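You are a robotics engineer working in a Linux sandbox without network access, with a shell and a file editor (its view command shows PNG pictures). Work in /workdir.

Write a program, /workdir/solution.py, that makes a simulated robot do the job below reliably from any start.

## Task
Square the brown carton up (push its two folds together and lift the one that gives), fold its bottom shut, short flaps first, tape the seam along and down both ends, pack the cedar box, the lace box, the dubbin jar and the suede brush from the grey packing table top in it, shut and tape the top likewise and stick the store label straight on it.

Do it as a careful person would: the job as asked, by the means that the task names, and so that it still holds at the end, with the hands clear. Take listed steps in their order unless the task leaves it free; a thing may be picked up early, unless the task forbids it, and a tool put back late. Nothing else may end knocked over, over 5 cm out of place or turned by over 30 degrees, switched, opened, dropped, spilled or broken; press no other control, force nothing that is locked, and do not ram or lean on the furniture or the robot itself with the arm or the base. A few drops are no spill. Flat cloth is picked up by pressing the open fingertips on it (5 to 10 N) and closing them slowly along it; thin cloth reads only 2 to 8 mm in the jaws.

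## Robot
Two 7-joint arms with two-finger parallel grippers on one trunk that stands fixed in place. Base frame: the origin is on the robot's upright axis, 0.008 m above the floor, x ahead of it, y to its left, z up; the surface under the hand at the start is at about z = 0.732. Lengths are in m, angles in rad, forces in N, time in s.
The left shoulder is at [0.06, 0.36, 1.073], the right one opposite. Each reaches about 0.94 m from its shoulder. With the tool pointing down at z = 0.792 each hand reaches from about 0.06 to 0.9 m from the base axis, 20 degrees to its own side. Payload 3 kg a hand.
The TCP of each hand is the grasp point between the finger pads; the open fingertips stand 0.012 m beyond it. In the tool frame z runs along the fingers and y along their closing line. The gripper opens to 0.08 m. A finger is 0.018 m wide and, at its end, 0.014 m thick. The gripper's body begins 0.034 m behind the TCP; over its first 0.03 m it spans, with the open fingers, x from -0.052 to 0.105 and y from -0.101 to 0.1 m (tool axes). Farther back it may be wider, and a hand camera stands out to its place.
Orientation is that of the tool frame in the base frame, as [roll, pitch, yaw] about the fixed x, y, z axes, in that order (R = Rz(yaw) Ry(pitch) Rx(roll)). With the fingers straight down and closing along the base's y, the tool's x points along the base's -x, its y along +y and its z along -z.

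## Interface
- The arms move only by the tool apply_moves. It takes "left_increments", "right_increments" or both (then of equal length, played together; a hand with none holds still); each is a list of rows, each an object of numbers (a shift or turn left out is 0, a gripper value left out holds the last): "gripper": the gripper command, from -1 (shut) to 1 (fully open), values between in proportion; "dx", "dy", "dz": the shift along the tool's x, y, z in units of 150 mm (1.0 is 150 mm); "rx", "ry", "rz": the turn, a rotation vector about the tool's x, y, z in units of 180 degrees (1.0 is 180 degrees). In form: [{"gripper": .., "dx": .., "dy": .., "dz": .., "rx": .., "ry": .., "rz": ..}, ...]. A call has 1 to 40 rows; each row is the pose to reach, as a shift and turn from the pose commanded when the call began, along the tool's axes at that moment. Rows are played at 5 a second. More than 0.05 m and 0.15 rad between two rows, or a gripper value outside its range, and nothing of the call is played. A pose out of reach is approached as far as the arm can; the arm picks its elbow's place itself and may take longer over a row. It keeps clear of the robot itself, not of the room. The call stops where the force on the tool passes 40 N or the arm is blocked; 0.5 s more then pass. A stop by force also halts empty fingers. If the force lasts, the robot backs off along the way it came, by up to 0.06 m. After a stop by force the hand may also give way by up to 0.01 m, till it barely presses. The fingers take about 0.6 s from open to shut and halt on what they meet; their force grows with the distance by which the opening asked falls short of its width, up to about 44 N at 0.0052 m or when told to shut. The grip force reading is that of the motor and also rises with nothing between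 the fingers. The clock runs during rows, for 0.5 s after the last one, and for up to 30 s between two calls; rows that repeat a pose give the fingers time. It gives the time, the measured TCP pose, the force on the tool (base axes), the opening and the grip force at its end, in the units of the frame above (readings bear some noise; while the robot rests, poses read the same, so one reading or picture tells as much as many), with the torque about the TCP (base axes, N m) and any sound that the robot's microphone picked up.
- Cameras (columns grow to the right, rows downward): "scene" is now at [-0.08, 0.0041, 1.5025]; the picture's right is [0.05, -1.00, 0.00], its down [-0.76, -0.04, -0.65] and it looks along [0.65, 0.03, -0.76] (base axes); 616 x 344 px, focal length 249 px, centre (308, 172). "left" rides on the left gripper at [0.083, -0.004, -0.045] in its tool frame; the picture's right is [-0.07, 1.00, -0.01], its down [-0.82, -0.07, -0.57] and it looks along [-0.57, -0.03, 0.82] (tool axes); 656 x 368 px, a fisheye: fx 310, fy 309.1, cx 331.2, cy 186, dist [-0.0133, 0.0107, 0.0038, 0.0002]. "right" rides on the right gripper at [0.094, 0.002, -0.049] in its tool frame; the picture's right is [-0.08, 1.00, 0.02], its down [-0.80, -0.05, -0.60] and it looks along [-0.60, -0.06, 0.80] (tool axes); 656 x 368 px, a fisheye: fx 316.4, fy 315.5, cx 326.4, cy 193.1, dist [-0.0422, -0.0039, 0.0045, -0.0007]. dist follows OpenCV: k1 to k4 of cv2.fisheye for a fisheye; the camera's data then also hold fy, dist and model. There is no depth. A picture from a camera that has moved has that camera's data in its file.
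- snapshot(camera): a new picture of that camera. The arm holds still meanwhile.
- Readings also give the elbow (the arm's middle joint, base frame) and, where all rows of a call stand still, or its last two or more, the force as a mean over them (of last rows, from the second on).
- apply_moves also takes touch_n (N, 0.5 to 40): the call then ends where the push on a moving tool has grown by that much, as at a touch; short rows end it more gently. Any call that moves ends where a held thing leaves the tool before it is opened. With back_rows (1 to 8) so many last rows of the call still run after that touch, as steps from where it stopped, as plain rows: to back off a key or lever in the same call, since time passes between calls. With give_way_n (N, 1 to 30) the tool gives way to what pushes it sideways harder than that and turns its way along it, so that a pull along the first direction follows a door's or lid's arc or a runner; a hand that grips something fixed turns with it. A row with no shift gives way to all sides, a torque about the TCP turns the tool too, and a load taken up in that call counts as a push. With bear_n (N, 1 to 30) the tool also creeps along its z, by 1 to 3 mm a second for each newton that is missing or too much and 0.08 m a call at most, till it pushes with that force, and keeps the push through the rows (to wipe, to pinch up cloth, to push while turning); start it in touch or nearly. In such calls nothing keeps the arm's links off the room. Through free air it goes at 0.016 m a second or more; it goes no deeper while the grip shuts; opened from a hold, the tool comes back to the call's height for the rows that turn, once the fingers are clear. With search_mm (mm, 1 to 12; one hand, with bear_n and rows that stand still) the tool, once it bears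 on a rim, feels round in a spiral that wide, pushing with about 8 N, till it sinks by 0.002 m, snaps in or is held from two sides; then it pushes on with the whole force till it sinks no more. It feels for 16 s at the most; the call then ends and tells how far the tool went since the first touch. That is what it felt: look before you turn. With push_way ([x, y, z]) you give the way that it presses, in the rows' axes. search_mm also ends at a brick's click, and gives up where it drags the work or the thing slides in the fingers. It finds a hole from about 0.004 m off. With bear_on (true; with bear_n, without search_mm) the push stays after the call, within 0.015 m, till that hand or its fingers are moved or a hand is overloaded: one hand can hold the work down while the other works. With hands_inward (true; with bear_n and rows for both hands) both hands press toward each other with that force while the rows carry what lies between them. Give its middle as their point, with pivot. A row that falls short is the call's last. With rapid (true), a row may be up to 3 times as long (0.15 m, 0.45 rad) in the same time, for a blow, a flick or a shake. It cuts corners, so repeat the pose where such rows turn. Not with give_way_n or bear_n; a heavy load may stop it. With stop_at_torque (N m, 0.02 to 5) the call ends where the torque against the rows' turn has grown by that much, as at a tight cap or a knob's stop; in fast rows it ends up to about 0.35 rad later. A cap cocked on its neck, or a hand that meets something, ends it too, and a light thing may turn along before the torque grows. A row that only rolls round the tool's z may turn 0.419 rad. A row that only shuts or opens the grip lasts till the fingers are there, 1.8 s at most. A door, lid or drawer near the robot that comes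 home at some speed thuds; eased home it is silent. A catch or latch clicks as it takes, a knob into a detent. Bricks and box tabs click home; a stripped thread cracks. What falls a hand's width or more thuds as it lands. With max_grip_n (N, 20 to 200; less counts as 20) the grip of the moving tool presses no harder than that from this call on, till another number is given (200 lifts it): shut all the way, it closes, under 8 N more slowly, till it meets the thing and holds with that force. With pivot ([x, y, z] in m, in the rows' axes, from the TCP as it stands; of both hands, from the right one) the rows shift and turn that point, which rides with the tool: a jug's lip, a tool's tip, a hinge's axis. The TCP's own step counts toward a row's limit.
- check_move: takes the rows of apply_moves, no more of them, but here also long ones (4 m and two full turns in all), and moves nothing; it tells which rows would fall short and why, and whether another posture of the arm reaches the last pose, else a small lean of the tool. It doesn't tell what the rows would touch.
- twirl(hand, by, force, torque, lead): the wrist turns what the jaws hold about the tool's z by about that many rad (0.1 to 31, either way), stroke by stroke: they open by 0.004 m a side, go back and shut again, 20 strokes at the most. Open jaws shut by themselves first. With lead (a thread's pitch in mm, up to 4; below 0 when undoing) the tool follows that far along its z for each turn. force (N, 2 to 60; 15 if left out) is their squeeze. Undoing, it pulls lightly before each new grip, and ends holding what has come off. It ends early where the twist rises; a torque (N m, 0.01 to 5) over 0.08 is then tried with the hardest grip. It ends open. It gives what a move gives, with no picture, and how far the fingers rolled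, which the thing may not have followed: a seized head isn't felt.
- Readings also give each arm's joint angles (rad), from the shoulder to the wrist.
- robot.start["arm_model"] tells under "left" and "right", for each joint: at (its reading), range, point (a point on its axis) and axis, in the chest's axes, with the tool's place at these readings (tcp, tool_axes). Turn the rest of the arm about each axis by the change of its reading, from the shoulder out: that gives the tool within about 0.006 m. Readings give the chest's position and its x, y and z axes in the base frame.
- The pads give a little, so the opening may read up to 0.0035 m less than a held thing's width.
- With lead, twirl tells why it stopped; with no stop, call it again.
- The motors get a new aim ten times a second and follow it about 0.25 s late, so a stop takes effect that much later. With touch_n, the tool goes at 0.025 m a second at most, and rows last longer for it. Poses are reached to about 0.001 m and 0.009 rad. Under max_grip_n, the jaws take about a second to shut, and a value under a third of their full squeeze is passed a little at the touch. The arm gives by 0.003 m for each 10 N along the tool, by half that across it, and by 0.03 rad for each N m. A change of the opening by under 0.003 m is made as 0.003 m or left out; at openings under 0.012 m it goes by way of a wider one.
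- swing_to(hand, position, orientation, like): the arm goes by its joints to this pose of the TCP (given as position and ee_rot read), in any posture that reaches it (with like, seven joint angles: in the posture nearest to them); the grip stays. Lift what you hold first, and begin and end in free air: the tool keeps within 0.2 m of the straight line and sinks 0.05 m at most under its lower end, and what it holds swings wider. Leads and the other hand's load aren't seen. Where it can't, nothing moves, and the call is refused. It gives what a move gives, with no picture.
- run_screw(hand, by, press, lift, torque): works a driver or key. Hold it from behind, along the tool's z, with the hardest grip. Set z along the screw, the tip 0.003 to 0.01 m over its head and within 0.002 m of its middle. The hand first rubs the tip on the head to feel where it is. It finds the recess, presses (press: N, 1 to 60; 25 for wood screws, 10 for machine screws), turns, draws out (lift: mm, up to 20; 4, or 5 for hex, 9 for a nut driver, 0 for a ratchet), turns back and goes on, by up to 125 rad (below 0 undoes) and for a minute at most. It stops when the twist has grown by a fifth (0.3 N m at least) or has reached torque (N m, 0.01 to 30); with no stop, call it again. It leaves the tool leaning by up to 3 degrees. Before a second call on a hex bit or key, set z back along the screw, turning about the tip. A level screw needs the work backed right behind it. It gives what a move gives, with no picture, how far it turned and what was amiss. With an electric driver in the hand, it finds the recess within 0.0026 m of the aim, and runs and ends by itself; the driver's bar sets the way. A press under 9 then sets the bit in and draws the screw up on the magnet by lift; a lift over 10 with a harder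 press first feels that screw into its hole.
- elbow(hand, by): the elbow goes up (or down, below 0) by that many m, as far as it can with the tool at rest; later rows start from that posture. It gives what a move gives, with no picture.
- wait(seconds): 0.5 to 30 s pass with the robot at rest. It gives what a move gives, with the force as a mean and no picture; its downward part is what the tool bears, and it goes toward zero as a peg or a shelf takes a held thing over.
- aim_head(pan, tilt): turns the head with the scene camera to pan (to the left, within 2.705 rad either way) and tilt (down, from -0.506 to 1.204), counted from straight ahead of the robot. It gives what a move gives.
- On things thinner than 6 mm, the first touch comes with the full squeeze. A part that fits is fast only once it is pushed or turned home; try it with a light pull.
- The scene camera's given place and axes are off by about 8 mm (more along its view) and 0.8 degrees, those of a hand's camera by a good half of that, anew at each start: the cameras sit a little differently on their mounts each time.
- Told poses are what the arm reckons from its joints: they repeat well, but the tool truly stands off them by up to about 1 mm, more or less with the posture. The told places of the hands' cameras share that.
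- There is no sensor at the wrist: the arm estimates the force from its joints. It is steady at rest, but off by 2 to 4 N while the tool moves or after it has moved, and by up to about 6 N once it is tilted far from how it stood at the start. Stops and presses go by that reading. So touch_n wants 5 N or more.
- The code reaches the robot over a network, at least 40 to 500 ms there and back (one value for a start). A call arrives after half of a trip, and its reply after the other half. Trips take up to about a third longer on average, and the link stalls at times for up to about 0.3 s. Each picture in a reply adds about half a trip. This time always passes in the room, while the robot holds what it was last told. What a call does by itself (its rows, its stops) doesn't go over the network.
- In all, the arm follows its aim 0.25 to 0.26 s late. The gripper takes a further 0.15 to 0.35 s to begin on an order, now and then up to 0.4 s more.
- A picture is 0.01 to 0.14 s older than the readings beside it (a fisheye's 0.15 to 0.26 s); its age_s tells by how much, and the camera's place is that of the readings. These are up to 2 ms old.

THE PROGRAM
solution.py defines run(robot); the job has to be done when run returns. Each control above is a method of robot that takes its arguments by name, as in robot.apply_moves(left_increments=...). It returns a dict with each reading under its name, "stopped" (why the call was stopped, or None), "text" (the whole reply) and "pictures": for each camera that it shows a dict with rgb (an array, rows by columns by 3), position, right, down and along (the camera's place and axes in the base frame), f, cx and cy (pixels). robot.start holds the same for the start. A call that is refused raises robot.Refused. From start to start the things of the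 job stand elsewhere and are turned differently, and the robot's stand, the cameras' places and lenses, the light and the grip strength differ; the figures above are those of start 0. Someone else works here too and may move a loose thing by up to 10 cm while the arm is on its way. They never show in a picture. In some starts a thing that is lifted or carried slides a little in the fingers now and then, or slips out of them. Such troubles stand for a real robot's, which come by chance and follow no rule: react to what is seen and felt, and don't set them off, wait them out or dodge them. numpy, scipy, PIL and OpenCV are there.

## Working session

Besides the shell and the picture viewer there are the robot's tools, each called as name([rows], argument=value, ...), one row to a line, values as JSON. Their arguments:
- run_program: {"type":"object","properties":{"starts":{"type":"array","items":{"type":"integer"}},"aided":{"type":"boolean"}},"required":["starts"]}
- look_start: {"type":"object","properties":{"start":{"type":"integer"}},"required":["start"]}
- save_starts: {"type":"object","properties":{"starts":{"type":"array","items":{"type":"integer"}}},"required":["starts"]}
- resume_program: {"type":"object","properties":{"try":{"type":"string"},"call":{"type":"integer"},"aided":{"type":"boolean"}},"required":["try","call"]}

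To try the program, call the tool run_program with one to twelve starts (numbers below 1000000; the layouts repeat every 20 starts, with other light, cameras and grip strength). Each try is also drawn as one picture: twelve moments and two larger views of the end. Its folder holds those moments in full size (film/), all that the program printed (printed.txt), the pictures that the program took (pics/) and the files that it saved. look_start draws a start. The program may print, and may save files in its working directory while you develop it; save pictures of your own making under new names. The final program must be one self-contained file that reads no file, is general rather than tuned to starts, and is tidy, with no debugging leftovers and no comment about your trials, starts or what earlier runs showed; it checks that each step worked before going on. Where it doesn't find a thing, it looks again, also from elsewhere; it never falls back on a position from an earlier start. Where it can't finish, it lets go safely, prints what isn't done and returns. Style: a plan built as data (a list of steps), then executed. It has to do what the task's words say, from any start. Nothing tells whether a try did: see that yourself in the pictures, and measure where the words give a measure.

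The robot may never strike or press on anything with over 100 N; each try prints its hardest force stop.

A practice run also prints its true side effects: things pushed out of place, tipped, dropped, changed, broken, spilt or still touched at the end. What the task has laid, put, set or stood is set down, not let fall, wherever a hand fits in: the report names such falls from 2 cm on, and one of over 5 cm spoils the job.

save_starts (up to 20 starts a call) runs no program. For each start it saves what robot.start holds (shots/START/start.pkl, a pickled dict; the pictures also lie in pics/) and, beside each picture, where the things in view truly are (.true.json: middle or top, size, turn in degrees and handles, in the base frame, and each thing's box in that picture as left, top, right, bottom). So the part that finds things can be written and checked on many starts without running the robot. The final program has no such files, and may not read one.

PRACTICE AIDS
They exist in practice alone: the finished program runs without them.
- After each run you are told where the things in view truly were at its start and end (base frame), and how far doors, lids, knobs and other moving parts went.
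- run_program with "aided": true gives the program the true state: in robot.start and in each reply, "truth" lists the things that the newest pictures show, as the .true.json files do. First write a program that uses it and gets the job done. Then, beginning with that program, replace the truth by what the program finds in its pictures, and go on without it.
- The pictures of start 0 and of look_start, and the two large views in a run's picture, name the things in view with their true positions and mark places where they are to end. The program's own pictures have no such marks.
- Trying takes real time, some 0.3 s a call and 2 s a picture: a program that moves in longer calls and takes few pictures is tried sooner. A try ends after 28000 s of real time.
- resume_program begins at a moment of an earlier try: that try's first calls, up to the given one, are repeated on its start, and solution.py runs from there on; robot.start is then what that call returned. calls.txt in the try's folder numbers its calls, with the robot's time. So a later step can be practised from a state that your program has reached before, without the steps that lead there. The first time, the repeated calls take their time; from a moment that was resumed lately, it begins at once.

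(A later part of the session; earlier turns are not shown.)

View /tmp/in.png

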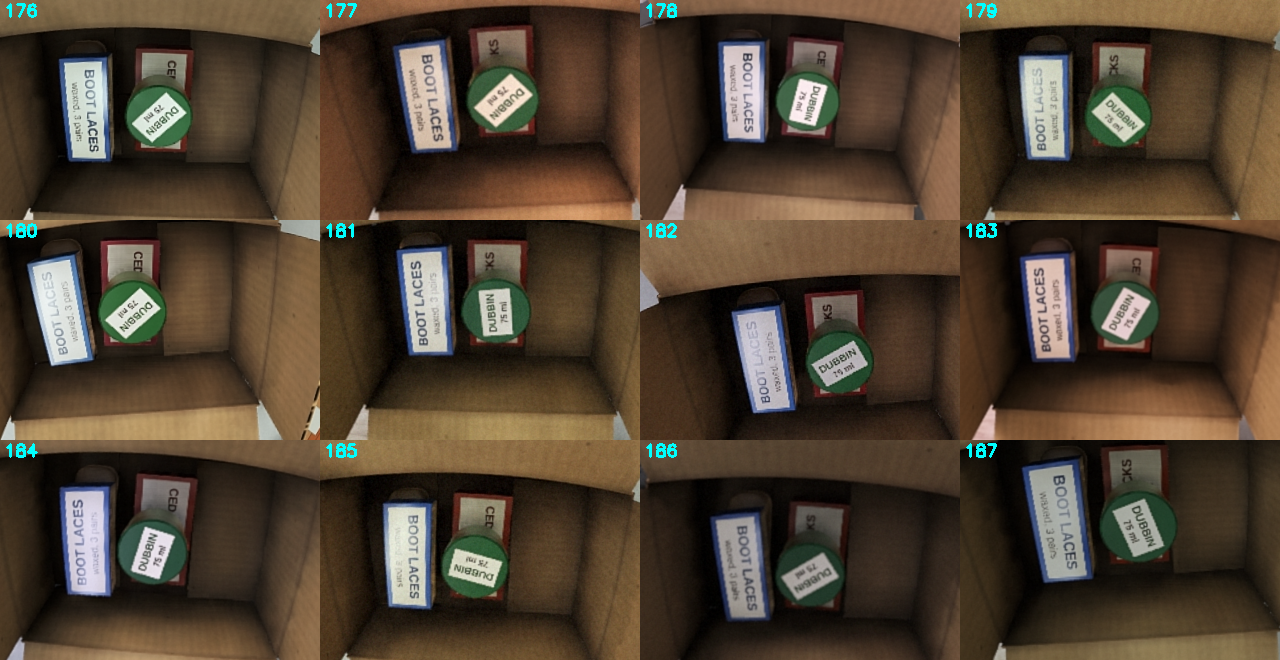

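View /tmp/bottom.png

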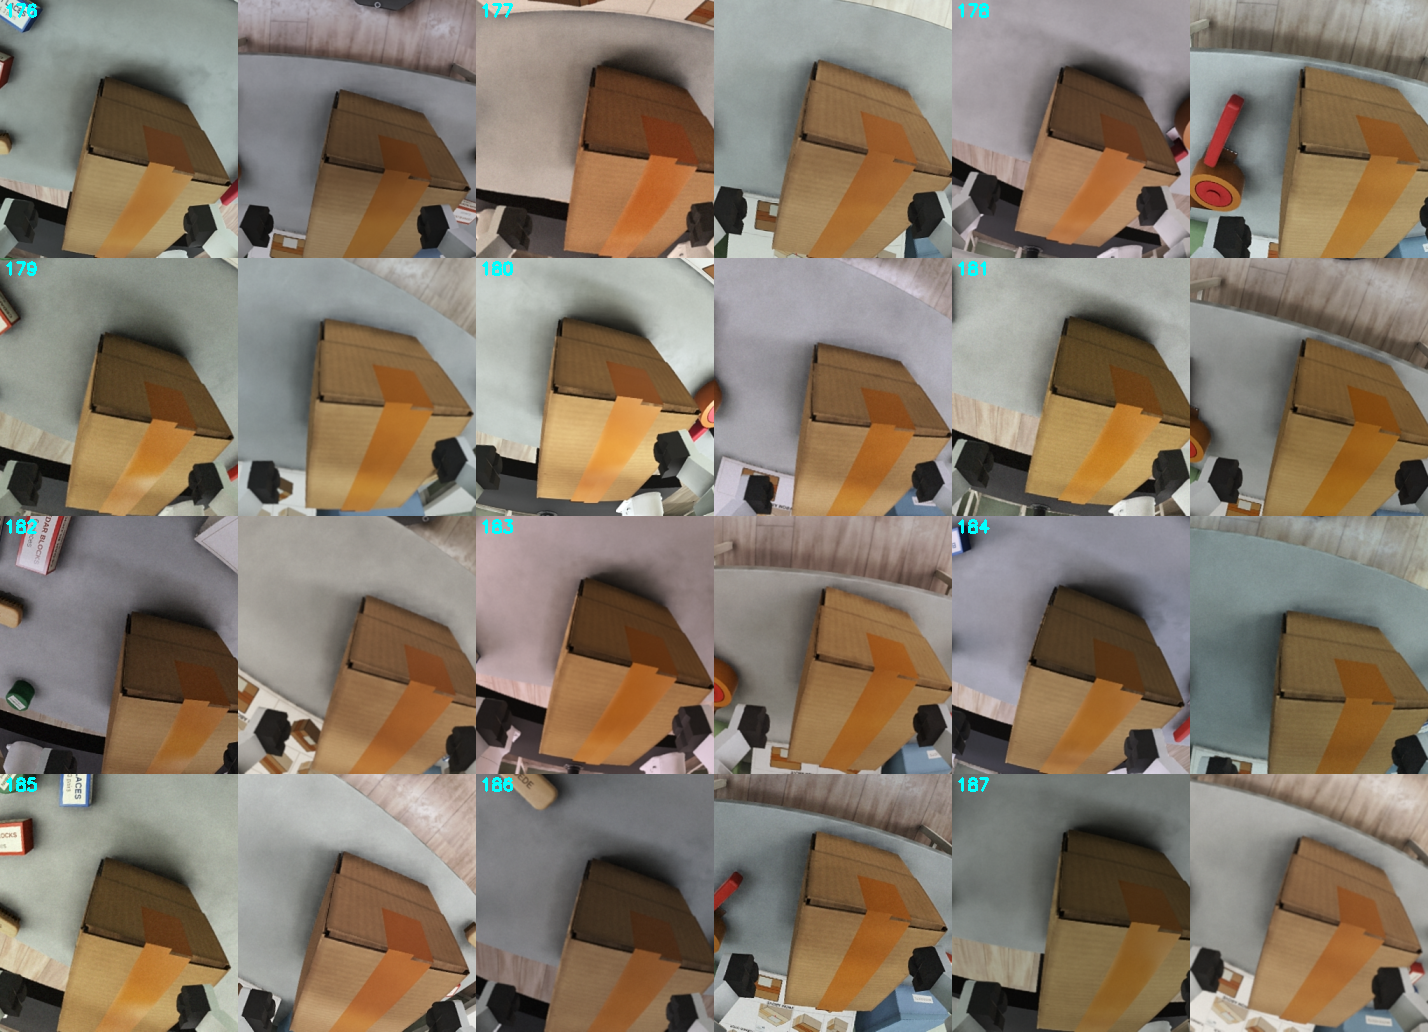

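View /tmp/top.png

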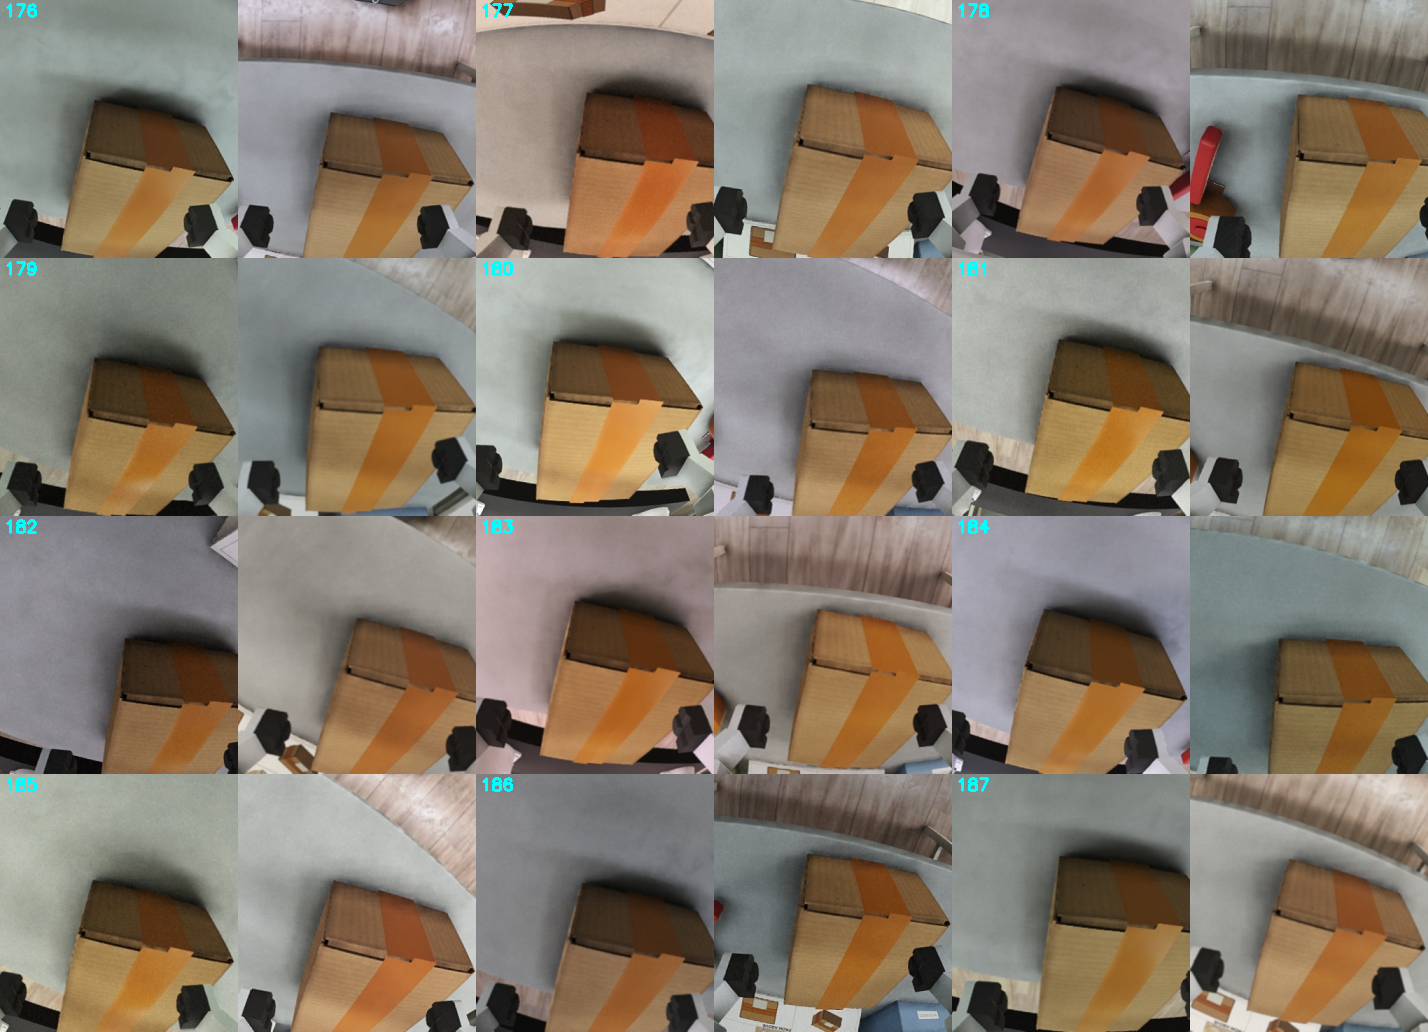

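View /tmp/label.png

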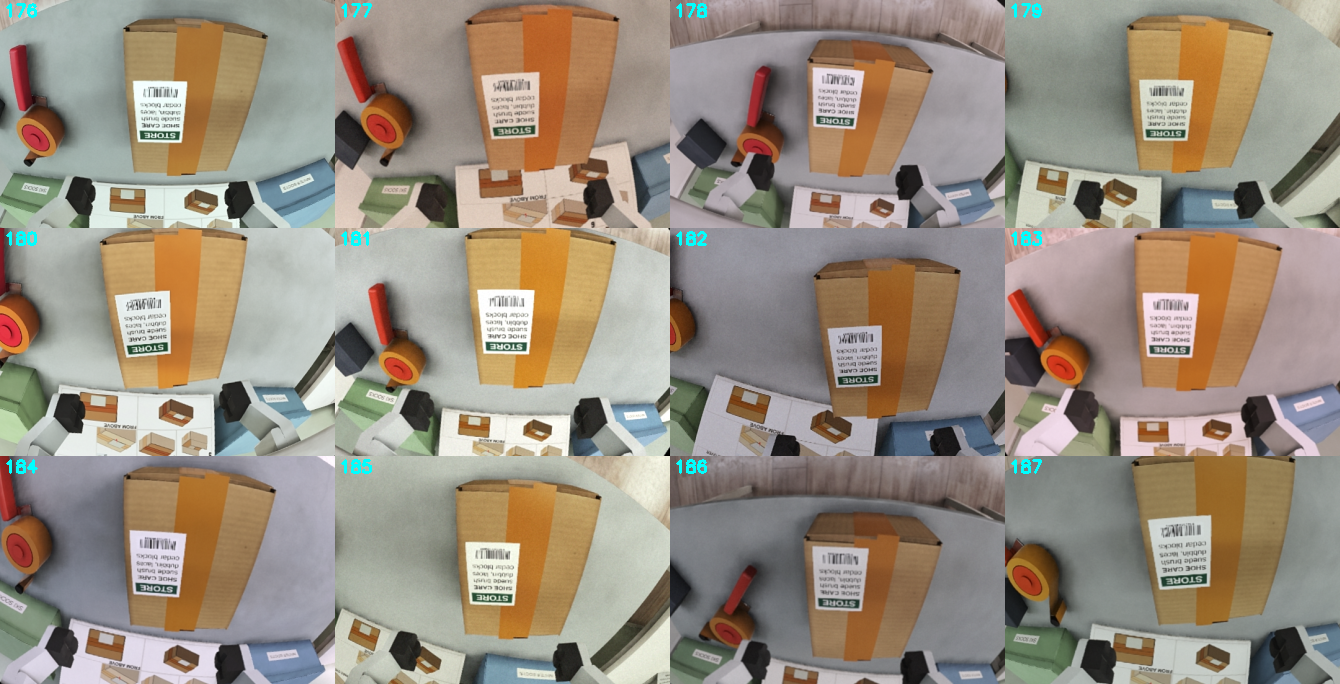

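```bash
cd /workdir && sed 's/I\[-1\]/I[-3]/; s#/tmp/in.png#/tmp/in2.png#' dev/s2.py > /tmp/s3.py && python3 /tmp/s3.py 121; wc -l solution.py; grep -n -i -E "truth|open\(|pickle|sleep|\.json|start ?[0-9]|trial|earlier run|debug|TODO|DEV|\.info|self\.fits" solution.py; grep -n "^import\|^from" solution.py | tr '\n' ';'; echo; grep -n "print(" solution.py; grep -n -o "#.*" solution.py | grep -v -- "-----" | cut -c1-150
```

```text
2483 solution.py
6:import contextlib;7:import functools;8:import itertools;9:import re;10:from collections import namedtuple;12:import cv2;13:import numpy as np;14:from scipy import ndimage;15:from scipy.spatial import ConvexHull, cKDTree;16:from scipy.spatial.transform import Rotation;
2458:            print(f'While freeing the {hand} hand: {trouble}')
2469:            print(f'Trying to {step.what}: {trouble}')
2481:            print('Not done:', '; '.join(left.what for left in PLAN[number:]))
2483:    print('The carton is packed, taped and labelled.')
22:# The carton: its creases, its flaps and its board.
25:# from the middle to the outside of a short wall
26:# height of the upper long flaps' creases
28:# About how far the upper flaps (right long, far short, left long, near short) are folded in at each stage.
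32:# The goods: their size; how far from the middle, how deep and at what lean they are gripped;
33:# and the roll, tilt and place (e, s, up) of the hand that sets them down in the carton.
39:# takes one of them over the others
41:# The tape gun, in its own frame: x toward the nose, z along the roll's axle.
44:# x and z of the grip on the handle, with a finger against the roll
45:# keeps the palm above the label feeder
48:# the label goes on the right long flap
50:# the height is a first guess, till it is measured
262:# camera heading that a wrist cannot turn through
296:# what each hand was last told
297:# what each hand holds; only release() opens it
436:# from the TCP to the fingertips
475:# Angle between the walls, slope between the folds, lean of each hand, squeeze and lift.
638:# How much a pixel is of a tint, from u = (r - g) / mean, w = (g - b) / mean and its light against the table's.
652:# Mixes of r, g and b in which a tint stands out against the table, shadows or not.
929:# How a thing is found and what room it takes: its marks, the grain and the turns of the search for them, the least
930:# score that counts, its solids, and the tint and the solids (if others) whose outline tells its place exactly.
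1040:# from the shoulder to the wrist
1041:# turn of the lying and of the newly stood carton from the work place
1350:# in the shade, tape looks tan
1445:# its nose may droop
1519:# the place of each thing
1520:# heights to try at the fold that gives
1522:# where the tape gun is to go back to
1523:# which of the goods was last taken toward the carton
1712:# it may lie on its side
1997:# the gun may have knocked them aside
2092:# at need the gun may nudge what stands in its way
2222:# a stop of the other hand ends the push
2296:# what is tan is just lighter
2349:# a peeled label cannot be put back
```

View /tmp/in2.png

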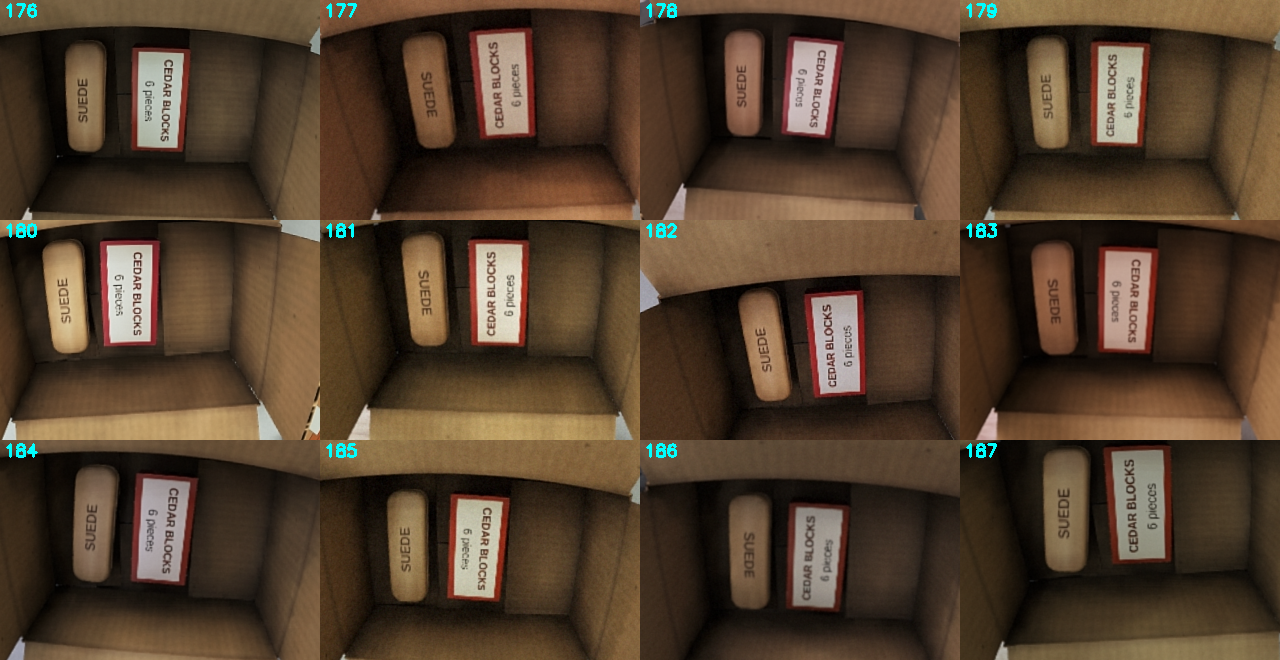

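View /workdir/runs/121_start179/film.png

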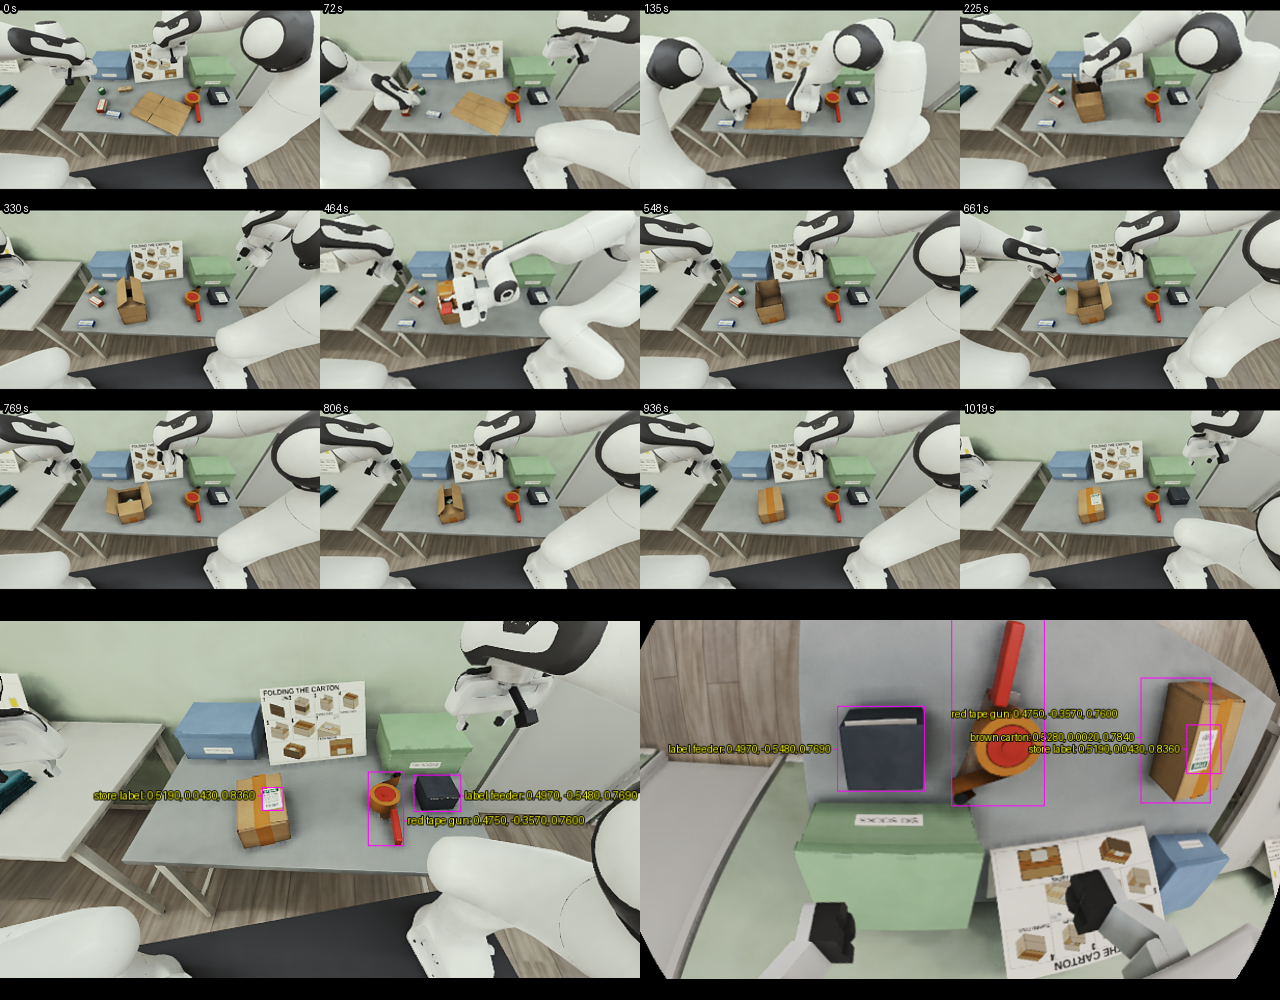

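```bash
cd /workdir; cmp solution.py dev/solution_121.py && echo same
```

```text
same
```

run_program(starts=[188,189,190,191,192,193,194,195])

```text
start 188: the program ran to its end; ended at 1433 s after 625 calls; force stops 0; side effects: none; picture: runs/122_start188/film.png
truly, at the start (base frame, m): brown carton middle [0.602, 0.133, 0.74], turned -74.0 degrees; cedar box middle [0.63, 0.483, 0.756], turned -44.0 degrees; brown carton inside top [0.559, 0.12, 0.817], turned -74.0 degrees; lace box middle [0.551, 0.3, 0.751], turned -3.0 degrees; dubbin jar middle [0.431, 0.359, 0.76], turned -13.0 degrees; suede brush middle [0.504, 0.526, 0.754], turned -8.0 degrees; store label middle [0.522, -0.356, 0.813], turned -101.0 degrees; brown carton back bottom flap middle [0.558, -0.036, 0.749], turned to 0.0 degrees (shut 90.0, open 0.0); brown carton back wall middle [0.644, -0.011, 0.749], turned to 178.0 degrees (shut 90.0, open 0.0); brown carton back top flap middle [0.729, 0.013, 0.749], turned to 0.0 degrees (shut 90.0, open 0.0); brown carton front bottom flap middle [0.517, 0.108, 0.74], turned to 0.0 degrees (shut 90.0, open 0.0); red tape gun middle [0.572, -0.191, 0.767], turned -13.0 degrees; brown carton left bottom flap middle [0.511, 0.143, 0.746], turned to 0.0 degrees (shut 90.0, open 0.0); brown carton left wall middle [0.592, 0.166, 0.746], turned to 2.0 degrees (shut 90.0, open 0.0); brown carton front top flap middle [0.687, 0.157, 0.74], turned to 0.0 degrees (shut 90.0, open 0.0); brown carton left top flap middle [0.674, 0.19, 0.746], turned to 0.0 degrees (shut 90.0, open 0.0)
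truly, at the end (base frame, m): brown carton middle [0.564, 0.033, 0.791], turned -174.0 degrees; store label middle [0.553, 0.068, 0.843], turned -82.0 degrees; label feeder middle [0.559, -0.363, 0.776], turned -101.0 degrees
truly, parts that move: brown carton back bottom flap turns from 90 (shut) to 0 (open) degrees: 0 at the start, -1.9 to 90.3 on the way, 90.1 at the end; brown carton back wall turns from 90 (shut) to 0 (open) degrees: 178 at the start, 52.9 to 178 on the way, 92.6 at the end; brown carton back top flap turns from 90 (shut) to 0 (open) degrees: 0 at the start, -49.3 to 90.3 on the way, 90.2 at the end; brown carton front bottom flap turns from 90 (shut) to 0 (open) degrees: 0 at the start, -2.3 to 90.3 on the way, 90 at the end; brown carton left bottom flap turns from 90 (shut) to 0 (open) degrees: 0 at the start, 0 to 97 on the way, 89.7 at the end; brown carton left wall turns from 90 (shut) to 0 (open) degrees: 2 at the start, 2 to 127.1 on the way, 87.4 at the end; brown carton front top flap turns from 90 (shut) to 0 (open) degrees: 0 at the start, -49.2 to 90.3 on the way, 90.3 at the end; brown carton left top flap turns from 90 (shut) to 0 (open) degrees: 0 at the start, 0 to 97.5 on the way, 90 at the end
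Trying to tape the bottom: the right hand is empty
Trying to tape the bottom: the right hand is empty
Trying to tape the top: the right hand is empty
The carton is packed, taped and labelled.

start 189: the program ran to its end; ended at 1309 s after 595 calls; force stops 1, the hardest at 40 N; side effects: none; picture: runs/122_start189/film.png
truly, at the start (base frame, m): brown carton middle [0.39, 0.039, 0.735], turned -78.0 degrees; cedar box middle [0.634, 0.083, 0.751], turned 39.0 degrees; brown carton inside top [0.346, 0.03, 0.812], turned -78.0 degrees; lace box middle [0.626, 0.29, 0.746], turned 1.0 degrees; dubbin jar middle [0.602, -0.054, 0.755], turned -179.0 degrees; suede brush middle [0.462, 0.365, 0.749], turned -175.0 degrees; store label middle [0.467, -0.526, 0.808], turned -121.0 degrees; brown carton back wall middle [0.42, -0.108, 0.744], turned to 178.0 degrees (shut 90.0, open 0.0); brown carton back top flap middle [0.507, -0.09, 0.744], turned to 0.0 degrees (shut 90.0, open 0.0); red tape gun middle [0.517, -0.351, 0.762], turned -29.0 degrees; brown carton back bottom flap middle [0.333, -0.126, 0.744], turned to 0.0 degrees (shut 90.0, open 0.0); brown carton left top flap middle [0.466, 0.09, 0.741], turned to 0.0 degrees (shut 90.0, open 0.0); brown carton front top flap middle [0.477, 0.057, 0.735], turned to 0.0 degrees (shut 90.0, open 0.0); store box lid middle [0.867, 0.328, 0.86], turned -92.0 degrees; brown carton left wall middle [0.383, 0.073, 0.741], turned to 2.0 degrees (shut 90.0, open 0.0); store box middle [0.867, 0.328, 0.801], turned -92.0 degrees
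truly, at the end (base frame, m): brown carton middle [0.561, -0.018, 0.786], turned -177.0 degrees; store label middle [0.55, 0.022, 0.838], turned -88.0 degrees; label feeder middle [0.5, -0.545, 0.771], turned -121.0 degrees; red tape gun middle [0.521, -0.35, 0.762], turned -29.0 degrees
truly, parts that move: brown carton back wall turns from 90 (shut) to 0 (open) degrees: 178 at the start, 52.5 to 178 on the way, 92.5 at the end; brown carton back top flap turns from 90 (shut) to 0 (open) degrees: 0 at the start, -49.5 to 90.3 on the way, 90.2 at the end; brown carton back bottom flap turns from 90 (shut) to 0 (open) degrees: 0 at the start, -1.8 to 90.3 on the way, 90 at the end; brown carton left top flap turns from 90 (shut) to 0 (open) degrees: 0 at the start, 0 to 97.9 on the way, 90 at the end; brown carton front top flap turns from 90 (shut) to 0 (open) degrees: 0 at the start, -49.2 to 90.3 on the way, 90.3 at the end; brown carton left wall turns from 90 (shut) to 0 (open) degrees: 2 at the start, 2 to 127.5 on the way, 87.5 at the end; brown carton right bottom flap turns from 90 (shut) to 0 (open) degrees: -0 at the start, -0 to 97.1 on the way, 89.7 at the end; brown carton right wall turns from 90 (shut) to 0 (open) degrees: 2 at the start, 2 to 127.5 on the way, 87.5 at the end
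Trying to make room on the table: stopped in row 1 (left hand): the force on the tool passed its limit at 40 N (the readings are from after the stop); the commanded pose is now the measured one
Trying to tape the bottom: the right hand is empty
The carton is packed, taped and labelled.

start 190: the program ran to its end; ended at 1114 s after 564 calls; force stops 0; side effects: none; picture: runs/122_start190/film.png
truly, at the start (base frame, m): brown carton middle [0.682, -0.004, 0.743], turned -80.0 degrees; cedar box middle [0.776, 0.306, 0.759], turned 116.0 degrees; brown carton inside top [0.638, -0.012, 0.819], turned -80.0 degrees; lace box middle [0.758, 0.187, 0.754], turned 65.0 degrees; dubbin jar middle [0.613, 0.173, 0.763], turned 160.0 degrees; suede brush middle [0.601, 0.36, 0.757], turned -104.0 degrees; store label middle [0.572, -0.542, 0.816], turned -97.0 degrees; brown carton back bottom flap middle [0.621, -0.168, 0.752], turned to 0.0 degrees (shut 90.0, open 0.0); red tape gun middle [0.681, -0.377, 0.77], turned -14.0 degrees; brown carton back wall middle [0.709, -0.152, 0.752], turned to 178.0 degrees (shut 90.0, open 0.0); brown carton back top flap middle [0.796, -0.136, 0.752], turned to 0.0 degrees (shut 90.0, open 0.0); brown carton front bottom flap middle [0.594, -0.02, 0.743], turned to 0.0 degrees (shut 90.0, open 0.0); label feeder middle [0.609, -0.547, 0.778], turned -97.0 degrees; brown carton left bottom flap middle [0.592, 0.015, 0.749], turned to 0.0 degrees (shut 90.0, open 0.0); brown carton left wall middle [0.675, 0.03, 0.749], turned to 2.0 degrees (shut 90.0, open 0.0); brown carton front top flap middle [0.769, 0.011, 0.743], turned to 0.0 degrees (shut 90.0, open 0.0)
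truly, at the end (base frame, m): brown carton middle [0.58, -0.006, 0.793], turned -177.0 degrees; store label middle [0.572, 0.03, 0.846], turned -86.0 degrees; label feeder middle [0.609, -0.547, 0.778], turned -97.0 degrees
truly, parts that move: brown carton back bottom flap turns from 90 (shut) to 0 (open) degrees: 0 at the start, -2 to 90.3 on the way, 90.1 at the end; brown carton back wall turns from 90 (shut) to 0 (open) degrees: 178 at the start, 52.5 to 178 on the way, 92.5 at the end; brown carton back top flap turns from 90 (shut) to 0 (open) degrees: 0 at the start, -48.9 to 90.3 on the way, 90.2 at the end; brown carton front bottom flap turns from 90 (shut) to 0 (open) degrees: 0 at the start, -2.4 to 90.3 on the way, 90 at the end; brown carton left bottom flap turns from 90 (shut) to 0 (open) degrees: 0 at the start, 0 to 98.4 on the way, 89.8 at the end; brown carton left wall turns from 90 (shut) to 0 (open) degrees: 2 at the start, 2 to 127.5 on the way, 87.5 at the end; brown carton front top flap turns from 90 (shut) to 0 (open) degrees: 0 at the start, -48.5 to 90.3 on the way, 90.3 at the end; brown carton right bottom flap turns from 90 (shut) to 0 (open) degrees: -0 at the start, -0 to 96.7 on the way, 89.8 at the end
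Trying to tape the top: the tape does not run all along the seam and down both ends
The carton is packed, taped and labelled.

start 191: the program ran to its end; ended at 914 s after 459 calls; force stops 0; side effects: none; picture: runs/122_start191/film.png
truly, at the start (base frame, m): brown carton middle [0.45, 0.145, 0.746], turned -98.0 degrees; cedar box middle [0.512, 0.431, 0.762], turned -165.0 degrees; brown carton inside top [0.406, 0.151, 0.823], turned -98.0 degrees; lace box middle [0.611, 0.337, 0.757], turned 40.0 degrees; dubbin jar middle [0.468, 0.33, 0.767], turned -58.0 degrees; suede brush middle [0.721, 0.472, 0.76], turned -84.0 degrees; store label middle [0.523, -0.374, 0.819], turned -116.0 degrees; brown carton back top flap middle [0.518, -0.016, 0.755], turned to 0.0 degrees (shut 90.0, open 0.0); brown carton back wall middle [0.43, -0.004, 0.755], turned to 178.0 degrees (shut 90.0, open 0.0); red tape gun middle [0.551, -0.207, 0.773], turned -17.0 degrees; brown carton front top flap middle [0.538, 0.132, 0.746], turned to 0.0 degrees (shut 90.0, open 0.0); brown carton left top flap middle [0.539, 0.168, 0.753], turned to 0.0 degrees (shut 90.0, open 0.0); brown carton back bottom flap middle [0.342, 0.009, 0.755], turned to 0.0 degrees (shut 90.0, open 0.0); brown carton left wall middle [0.455, 0.18, 0.753], turned to 2.0 degrees (shut 90.0, open 0.0); brown carton front bottom flap middle [0.363, 0.157, 0.746], turned to 0.0 degrees (shut 90.0, open 0.0); leaflet middle [0.886, 0.031, 0.877], turned -82.0 degrees
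truly, at the end (base frame, m): brown carton middle [0.558, 0.004, 0.797], turned -174.0 degrees; store label middle [0.547, 0.042, 0.849], turned -83.0 degrees; label feeder middle [0.557, -0.39, 0.782], turned -115.0 degrees
truly, parts that move: brown carton back top flap turns from 90 (shut) to 0 (open) degrees: 0 at the start, -49.3 to 90.3 on the way, 90.2 at the end; brown carton back wall turns from 90 (shut) to 0 (open) degrees: 178 at the start, 52.9 to 178 on the way, 92.5 at the end; brown carton front top flap turns from 90 (shut) to 0 (open) degrees: 0 at the start, -48.7 to 90.3 on the way, 90.3 at the end; brown carton left top flap turns from 90 (shut) to 0 (open) degrees: 0 at the start, 0 to 98.4 on the way, 90 at the end; brown carton back bottom flap turns from 90 (shut) to 0 (open) degrees: 0 at the start, -2 to 90.3 on the way, 90.1 at the end; brown carton left wall turns from 90 (shut) to 0 (open) degrees: 2 at the start, 2 to 127.1 on the way, 87.5 at the end; brown carton front bottom flap turns from 90 (shut) to 0 (open) degrees: 0 at the start, -2.3 to 90.3 on the way, 90 at the end; brown carton left bottom flap turns from 90 (shut) to 0 (open) degrees: 0 at the start, 0 to 97.1 on the way, 89.8 at the end
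The carton is packed, taped and labelled.

start 192: the program ran to its end; ended at 965 s after 446 calls; force stops 0; side effects: none; picture: runs/122_start192/film.png
truly, at the start (base frame, m): brown carton middle [0.72, 0.135, 0.744], turned -95.0 degrees; cedar box middle [0.682, 0.476, 0.76], turned 164.0 degrees; brown carton inside top [0.675, 0.138, 0.82], turned -95.0 degrees; lace box middle [0.671, 0.33, 0.755], turned -168.0 degrees; dubbin jar middle [0.519, 0.325, 0.764], turned 5.0 degrees; suede brush middle [0.545, 0.449, 0.758], turned -54.0 degrees; store label middle [0.863, -0.385, 0.817], turned -73.0 degrees; brown carton right bottom flap middle [0.62, -0.043, 0.746], turned to -0.0 degrees (shut 90.0, open 0.0); brown carton back bottom flap middle [0.619, -0.007, 0.753], turned to 0.0 degrees (shut 90.0, open 0.0); brown carton back wall middle [0.707, -0.015, 0.753], turned to 178.0 degrees (shut 90.0, open 0.0); brown carton left bottom flap middle [0.638, 0.177, 0.75], turned to 0.0 degrees (shut 90.0, open 0.0); brown carton front bottom flap middle [0.631, 0.142, 0.744], turned to 0.0 degrees (shut 90.0, open 0.0); red tape gun middle [0.781, -0.235, 0.771], turned 31.0 degrees; brown carton back top flap middle [0.796, -0.022, 0.753], turned to 0.0 degrees (shut 90.0, open 0.0); brown carton left wall middle [0.722, 0.17, 0.75], turned to 2.0 degrees (shut 90.0, open 0.0)
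truly, at the end (base frame, m): brown carton middle [0.62, -0.014, 0.794], turned -177.0 degrees; store label middle [0.61, 0.021, 0.847], turned -86.0 degrees
truly, parts that move: brown carton right bottom flap turns from 90 (shut) to 0 (open) degrees: -0 at the start, -0 to 95.4 on the way, 89.7 at the end; brown carton back bottom flap turns from 90 (shut) to 0 (open) degrees: 0 at the start, -2.1 to 90.3 on the way, 90.1 at the end; brown carton back wall turns from 90 (shut) to 0 (open) degrees: 178 at the start, 52.3 to 178 on the way, 92.5 at the end; brown carton left bottom flap turns from 90 (shut) to 0 (open) degrees: 0 at the start, 0 to 98.8 on the way, 89.7 at the end; brown carton front bottom flap turns from 90 (shut) to 0 (open) degrees: 0 at the start, -2.4 to 90.3 on the way, 90 at the end; brown carton back top flap turns from 90 (shut) to 0 (open) degrees: 0 at the start, -49.1 to 90.3 on the way, 90.2 at the end; brown carton left wall turns from 90 (shut) to 0 (open) degrees: 2 at the start, 2 to 127.7 on the way, 87.5 at the end; brown carton right wall turns from 90 (shut) to 0 (open) degrees: 2 at the start, 2 to 127.7 on the way, 87.5 at the end
The carton is packed, taped and labelled.

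start 193: the program ran to its end; ended at 899 s after 493 calls; force stops 0; side effects: none; picture: runs/122_start193/film.png
truly, at the start (base frame, m): brown carton middle [0.45, 0.117, 0.746], turned -69.0 degrees; cedar box middle [0.622, 0.55, 0.763], turned -12.0 degrees; brown carton inside top [0.408, 0.101, 0.823], turned -69.0 degrees; lace box middle [0.605, 0.301, 0.758], turned 87.0 degrees; dubbin jar middle [0.514, 0.465, 0.767], turned 62.0 degrees; suede brush middle [0.454, 0.321, 0.761], turned 11.0 degrees; store label middle [0.644, -0.357, 0.82], turned -73.0 degrees; brown carton back wall middle [0.503, -0.023, 0.756], turned to 178.0 degrees (shut 90.0, open 0.0); brown carton back bottom flap middle [0.42, -0.055, 0.756], turned to 0.0 degrees (shut 90.0, open 0.0); brown carton back top flap middle [0.586, 0.008, 0.756], turned to 0.0 degrees (shut 90.0, open 0.0); red tape gun middle [0.512, -0.213, 0.774], turned 14.0 degrees; brown carton front bottom flap middle [0.367, 0.085, 0.746], turned to 0.0 degrees (shut 90.0, open 0.0); brown carton left wall middle [0.438, 0.15, 0.753], turned to 2.0 degrees (shut 90.0, open 0.0); brown carton left bottom flap middle [0.358, 0.12, 0.753], turned to 0.0 degrees (shut 90.0, open 0.0); brown carton front top flap middle [0.533, 0.148, 0.746], turned to 0.0 degrees (shut 90.0, open 0.0); brown carton left top flap middle [0.517, 0.18, 0.753], turned to 0.0 degrees (shut 90.0, open 0.0)
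truly, at the end (base frame, m): brown carton middle [0.549, 0.031, 0.797], turned -177.0 degrees; store label middle [0.542, 0.071, 0.85], turned -86.0 degrees
truly, parts that move: brown carton back wall turns from 90 (shut) to 0 (open) degrees: 178 at the start, 52.5 to 178 on the way, 92.5 at the end; brown carton back bottom flap turns from 90 (shut) to 0 (open) degrees: 0 at the start, -1.9 to 90.3 on the way, 90.1 at the end; brown carton back top flap turns from 90 (shut) to 0 (open) degrees: 0 at the start, -49.4 to 90.3 on the way, 90.3 at the end; brown carton front bottom flap turns from 90 (shut) to 0 (open) degrees: 0 at the start, -2.3 to 90.3 on the way, 90 at the end; brown carton left wall turns from 90 (shut) to 0 (open) degrees: 2 at the start, 2 to 127.5 on the way, 87.5 at the end; brown carton left bottom flap turns from 90 (shut) to 0 (open) degrees: 0 at the start, 0 to 97.5 on the way, 89.7 at the end; brown carton front top flap turns from 90 (shut) to 0 (open) degrees: 0 at the start, -49.2 to 90.3 on the way, 90.3 at the end; brown carton left top flap turns from 90 (shut) to 0 (open) degrees: 0 at the start, 0 to 97 on the way, 90 at the end
Trying to make room on the table: the left hand is empty
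The carton is packed, taped and labelled.

start 194: the program ran to its end; ended at 1023 s after 545 calls; force stops 0; side effects: none; picture: runs/122_start194/film.png
truly, at the start (base frame, m): brown carton middle [0.674, 0.003, 0.739], turned -76.0 degrees; cedar box middle [0.731, 0.35, 0.755], turned 171.0 degrees; brown carton inside top [0.631, -0.008, 0.815], turned -76.0 degrees; lace box middle [0.766, 0.243, 0.75], turned 123.0 degrees; dubbin jar middle [0.424, 0.098, 0.759], turned -125.0 degrees; suede brush middle [0.583, 0.23, 0.753], turned -171.0 degrees; store label middle [0.383, -0.528, 0.812], turned -118.0 degrees; brown carton back bottom flap middle [0.624, -0.164, 0.748], turned to 0.0 degrees (shut 90.0, open 0.0); brown carton back wall middle [0.71, -0.142, 0.748], turned to 178.0 degrees (shut 90.0, open 0.0); red tape gun middle [0.549, -0.37, 0.766], turned -45.0 degrees; brown carton front bottom flap middle [0.588, -0.018, 0.739], turned to 0.0 degrees (shut 90.0, open 0.0); brown carton back top flap middle [0.797, -0.121, 0.748], turned to 0.0 degrees (shut 90.0, open 0.0); brown carton left bottom flap middle [0.583, 0.017, 0.745], turned to 0.0 degrees (shut 90.0, open 0.0); brown carton left wall middle [0.666, 0.037, 0.745], turned to 2.0 degrees (shut 90.0, open 0.0); brown carton left top flap middle [0.748, 0.058, 0.745], turned to 0.0 degrees (shut 90.0, open 0.0); brown carton front top flap middle [0.76, 0.025, 0.739], turned to 0.0 degrees (shut 90.0, open 0.0)
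truly, at the end (base frame, m): brown carton middle [0.555, 0.002, 0.789], turned -180.0 degrees; store label middle [0.547, 0.044, 0.842], turned -90.0 degrees; label feeder middle [0.416, -0.547, 0.774], turned -118.0 degrees; red tape gun middle [0.551, -0.371, 0.766], turned -44.0 degrees
truly, parts that move: brown carton back bottom flap turns from 90 (shut) to 0 (open) degrees: 0 at the start, -2 to 90.3 on the way, 90.1 at the end; brown carton back wall turns from 90 (shut) to 0 (open) degrees: 178 at the start, 52.4 to 178 on the way, 92.5 at the end; brown carton front bottom flap turns from 90 (shut) to 0 (open) degrees: 0 at the start, -2.5 to 90.3 on the way, 90 at the end; brown carton back top flap turns from 90 (shut) to 0 (open) degrees: 0 at the start, -49.4 to 90.3 on the way, 90.3 at the end; brown carton left bottom flap turns from 90 (shut) to 0 (open) degrees: 0 at the start, 0 to 100.8 on the way, 89.7 at the end; brown carton left wall turns from 90 (shut) to 0 (open) degrees: 2 at the start, 2 to 127.6 on the way, 87.5 at the end; brown carton left top flap turns from 90 (shut) to 0 (open) degrees: 0 at the start, 0 to 97.5 on the way, 90 at the end; brown carton front top flap turns from 90 (shut) to 0 (open) degrees: 0 at the start, -48.7 to 90.3 on the way, 90.3 at the end
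Trying to pack the dubbin jar: the left hand is empty
Trying to pack the dubbin jar: the left hand is empty
The carton is packed, taped and labelled.

start 195: the program ran to its end; ended at 921 s after 508 calls; force stops 0; side effects: none; picture: runs/122_start195/film.png
truly, at the start (base frame, m): brown carton middle [0.592, 0.039, 0.742], turned -52.0 degrees; cedar box middle [0.571, 0.498, 0.759], turned -10.0 degrees; brown carton inside top [0.557, 0.012, 0.819], turned -52.0 degrees; lace box middle [0.783, 0.421, 0.754], turned 18.0 degrees; dubbin jar middle [0.655, 0.27, 0.763], turned 43.0 degrees; suede brush middle [0.56, 0.288, 0.757], turned -93.0 degrees; store label middle [0.51, -0.435, 0.816], turned -95.0 degrees; brown carton back bottom flap middle [0.614, -0.134, 0.751], turned to 0.0 degrees (shut 90.0, open 0.0); brown carton back wall middle [0.684, -0.079, 0.751], turned to 178.0 degrees (shut 90.0, open 0.0); red tape gun middle [0.526, -0.265, 0.77], turned 5.0 degrees; brown carton back top flap middle [0.754, -0.025, 0.751], turned to 0.0 degrees (shut 90.0, open 0.0); brown carton front bottom flap middle [0.522, -0.015, 0.742], turned to 0.0 degrees (shut 90.0, open 0.0); brown carton left bottom flap middle [0.504, 0.015, 0.749], turned to 0.0 degrees (shut 90.0, open 0.0); brown carton left wall middle [0.571, 0.067, 0.749], turned to 2.0 degrees (shut 90.0, open 0.0); brown carton left top flap middle [0.638, 0.119, 0.749], turned to 0.0 degrees (shut 90.0, open 0.0); brown carton front top flap middle [0.662, 0.094, 0.742], turned to 0.0 degrees (shut 90.0, open 0.0)
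truly, at the end (base frame, m): brown carton middle [0.56, 0.002, 0.793], turned -178.0 degrees; store label middle [0.552, 0.042, 0.845], turned -87.0 degrees; label feeder middle [0.547, -0.439, 0.778], turned -95.0 degrees
truly, parts that move: brown carton back bottom flap turns from 90 (shut) to 0 (open) degrees: 0 at the start, -1.9 to 90.3 on the way, 90.1 at the end; brown carton back wall turns from 90 (shut) to 0 (open) degrees: 178 at the start, 52.6 to 178 on the way, 92.5 at the end; brown carton back top flap turns from 90 (shut) to 0 (open) degrees: 0 at the start, -49.5 to 90.3 on the way, 90.3 at the end; brown carton front bottom flap turns from 90 (shut) to 0 (open) degrees: 0 at the start, -2.3 to 90.3 on the way, 90 at the end; brown carton left bottom flap turns from 90 (shut) to 0 (open) degrees: 0 at the start, 0 to 98.6 on the way, 89.7 at the end; brown carton left wall turns from 90 (shut) to 0 (open) degrees: 2 at the start, 2 to 127.4 on the way, 87.5 at the end; brown carton left top flap turns from 90 (shut) to 0 (open) degrees: 0 at the start, 0 to 98.1 on the way, 90 at the end; brown carton front top flap turns from 90 (shut) to 0 (open) degrees: 0 at the start, -48.9 to 90.3 on the way, 90.3 at the end
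Trying to pack the cedar box: the left hand is empty
The carton is packed, taped and labelled.
```

```bash
cd /workdir && cmp solution.py dev/solution_121.py && echo same && cat dev/s2.py && python3 dev/s2.py 122 && sed 's/I\[-1\]/I[-3]/; s#/tmp/in.png#/tmp/in2.png#' dev/s2.py > /tmp/s3.py && python3 /tmp/s3.py 122; ls -la /tmp/in.png /tmp/in2.png /tmp/bottom.png /tmp/top.png /tmp/label.png
```

```text
same
"""contents, tapes and label in final runs"""
exec(open('/workdir/dev/d.py').read())
inside, bottom, top, label = [], [], [], []
ax = lambda p: np.array([p['right'], p['down'], p['along']]).T
def tag(im, s): im = np.ascontiguousarray(im); cv2.putText(im, s, (4, 16), 0, 0.55, (0, 255, 255), 2); return im
for folder in sorted(glob.glob(f'/workdir/runs/{sys.argv[1]}_*/pics')):
    n = folder.split('start')[-1][:3]; R = [r for r in frecs(folder) if r['call'] > 0]; T = {}
    for h in HANDS:
        Q = [r for r in R if r['cam'] == h]; T0 = lookout(h); Rc = T0.R.T @ ax(Q[0]['pic']); pc = T0.R.T @ (Q[0]['pic']['position'] - T0.p)
        for r in Q: r['R'] = ax(r['pic']) @ Rc.T; r['t'] = r['pic']['position'] - r['R'] @ pc
        T[h] = Q
    I = [r for r in T['left'][25:] if r['R'][2, 2] < -0.999 and abs(heading(r['R'][:, 0]) - 97) < 25 and abs(r['t'][2] - 0.985) < 0.02]
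    inside.append(tag(I[-1]['pic']['rgb'][0:220, 170:490], n))
    by = {r['call']: r for r in R}
    E = [r for r in T['left'][12:] if r['R'][2, 2] < -0.999 and abs(heading(r['R'][:, 0]) - 20) < 20 and by.get(r['call'] + 1, {}).get('cam') == 'right']
    for out, sel in ((bottom, [r for r in E if r['t'][2] > 0.96]), (top, [r for r in E if r['t'][2] < 0.96])):
        r = sel[-1]; out.append(tag(cv2.resize(np.hstack([x['pic']['rgb'][:, 160:500] for x in (r, by[r['call'] + 1])]), None, fx=0.7, fy=0.7, interpolation=cv2.INTER_AREA), n))
    label.append(tag(cv2.resize(T['left'][-1]['pic']['rgb'][:, 60:600], None, fx=0.62, fy=0.62, interpolation=cv2.INTER_AREA), n))
save(inside, '/tmp/in.png', 4); save(bottom, '/tmp/bottom.png', 3); save(top, '/tmp/top.png', 3); save(label, '/tmp/label.png', 4)
-rw-r--r-- 1 agent agent 1232740 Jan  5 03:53 /tmp/bottom.png
-rw-r--r-- 1 agent agent  706922 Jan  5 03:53 /tmp/in.png
-rw-r--r-- 1 agent agent  684985 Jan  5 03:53 /tmp/in2.png
-rw-r--r-- 1 agent agent  799562 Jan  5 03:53 /tmp/label.png
-rw-r--r-- 1 agent agent 1182587 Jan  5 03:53 /tmp/top.png
```

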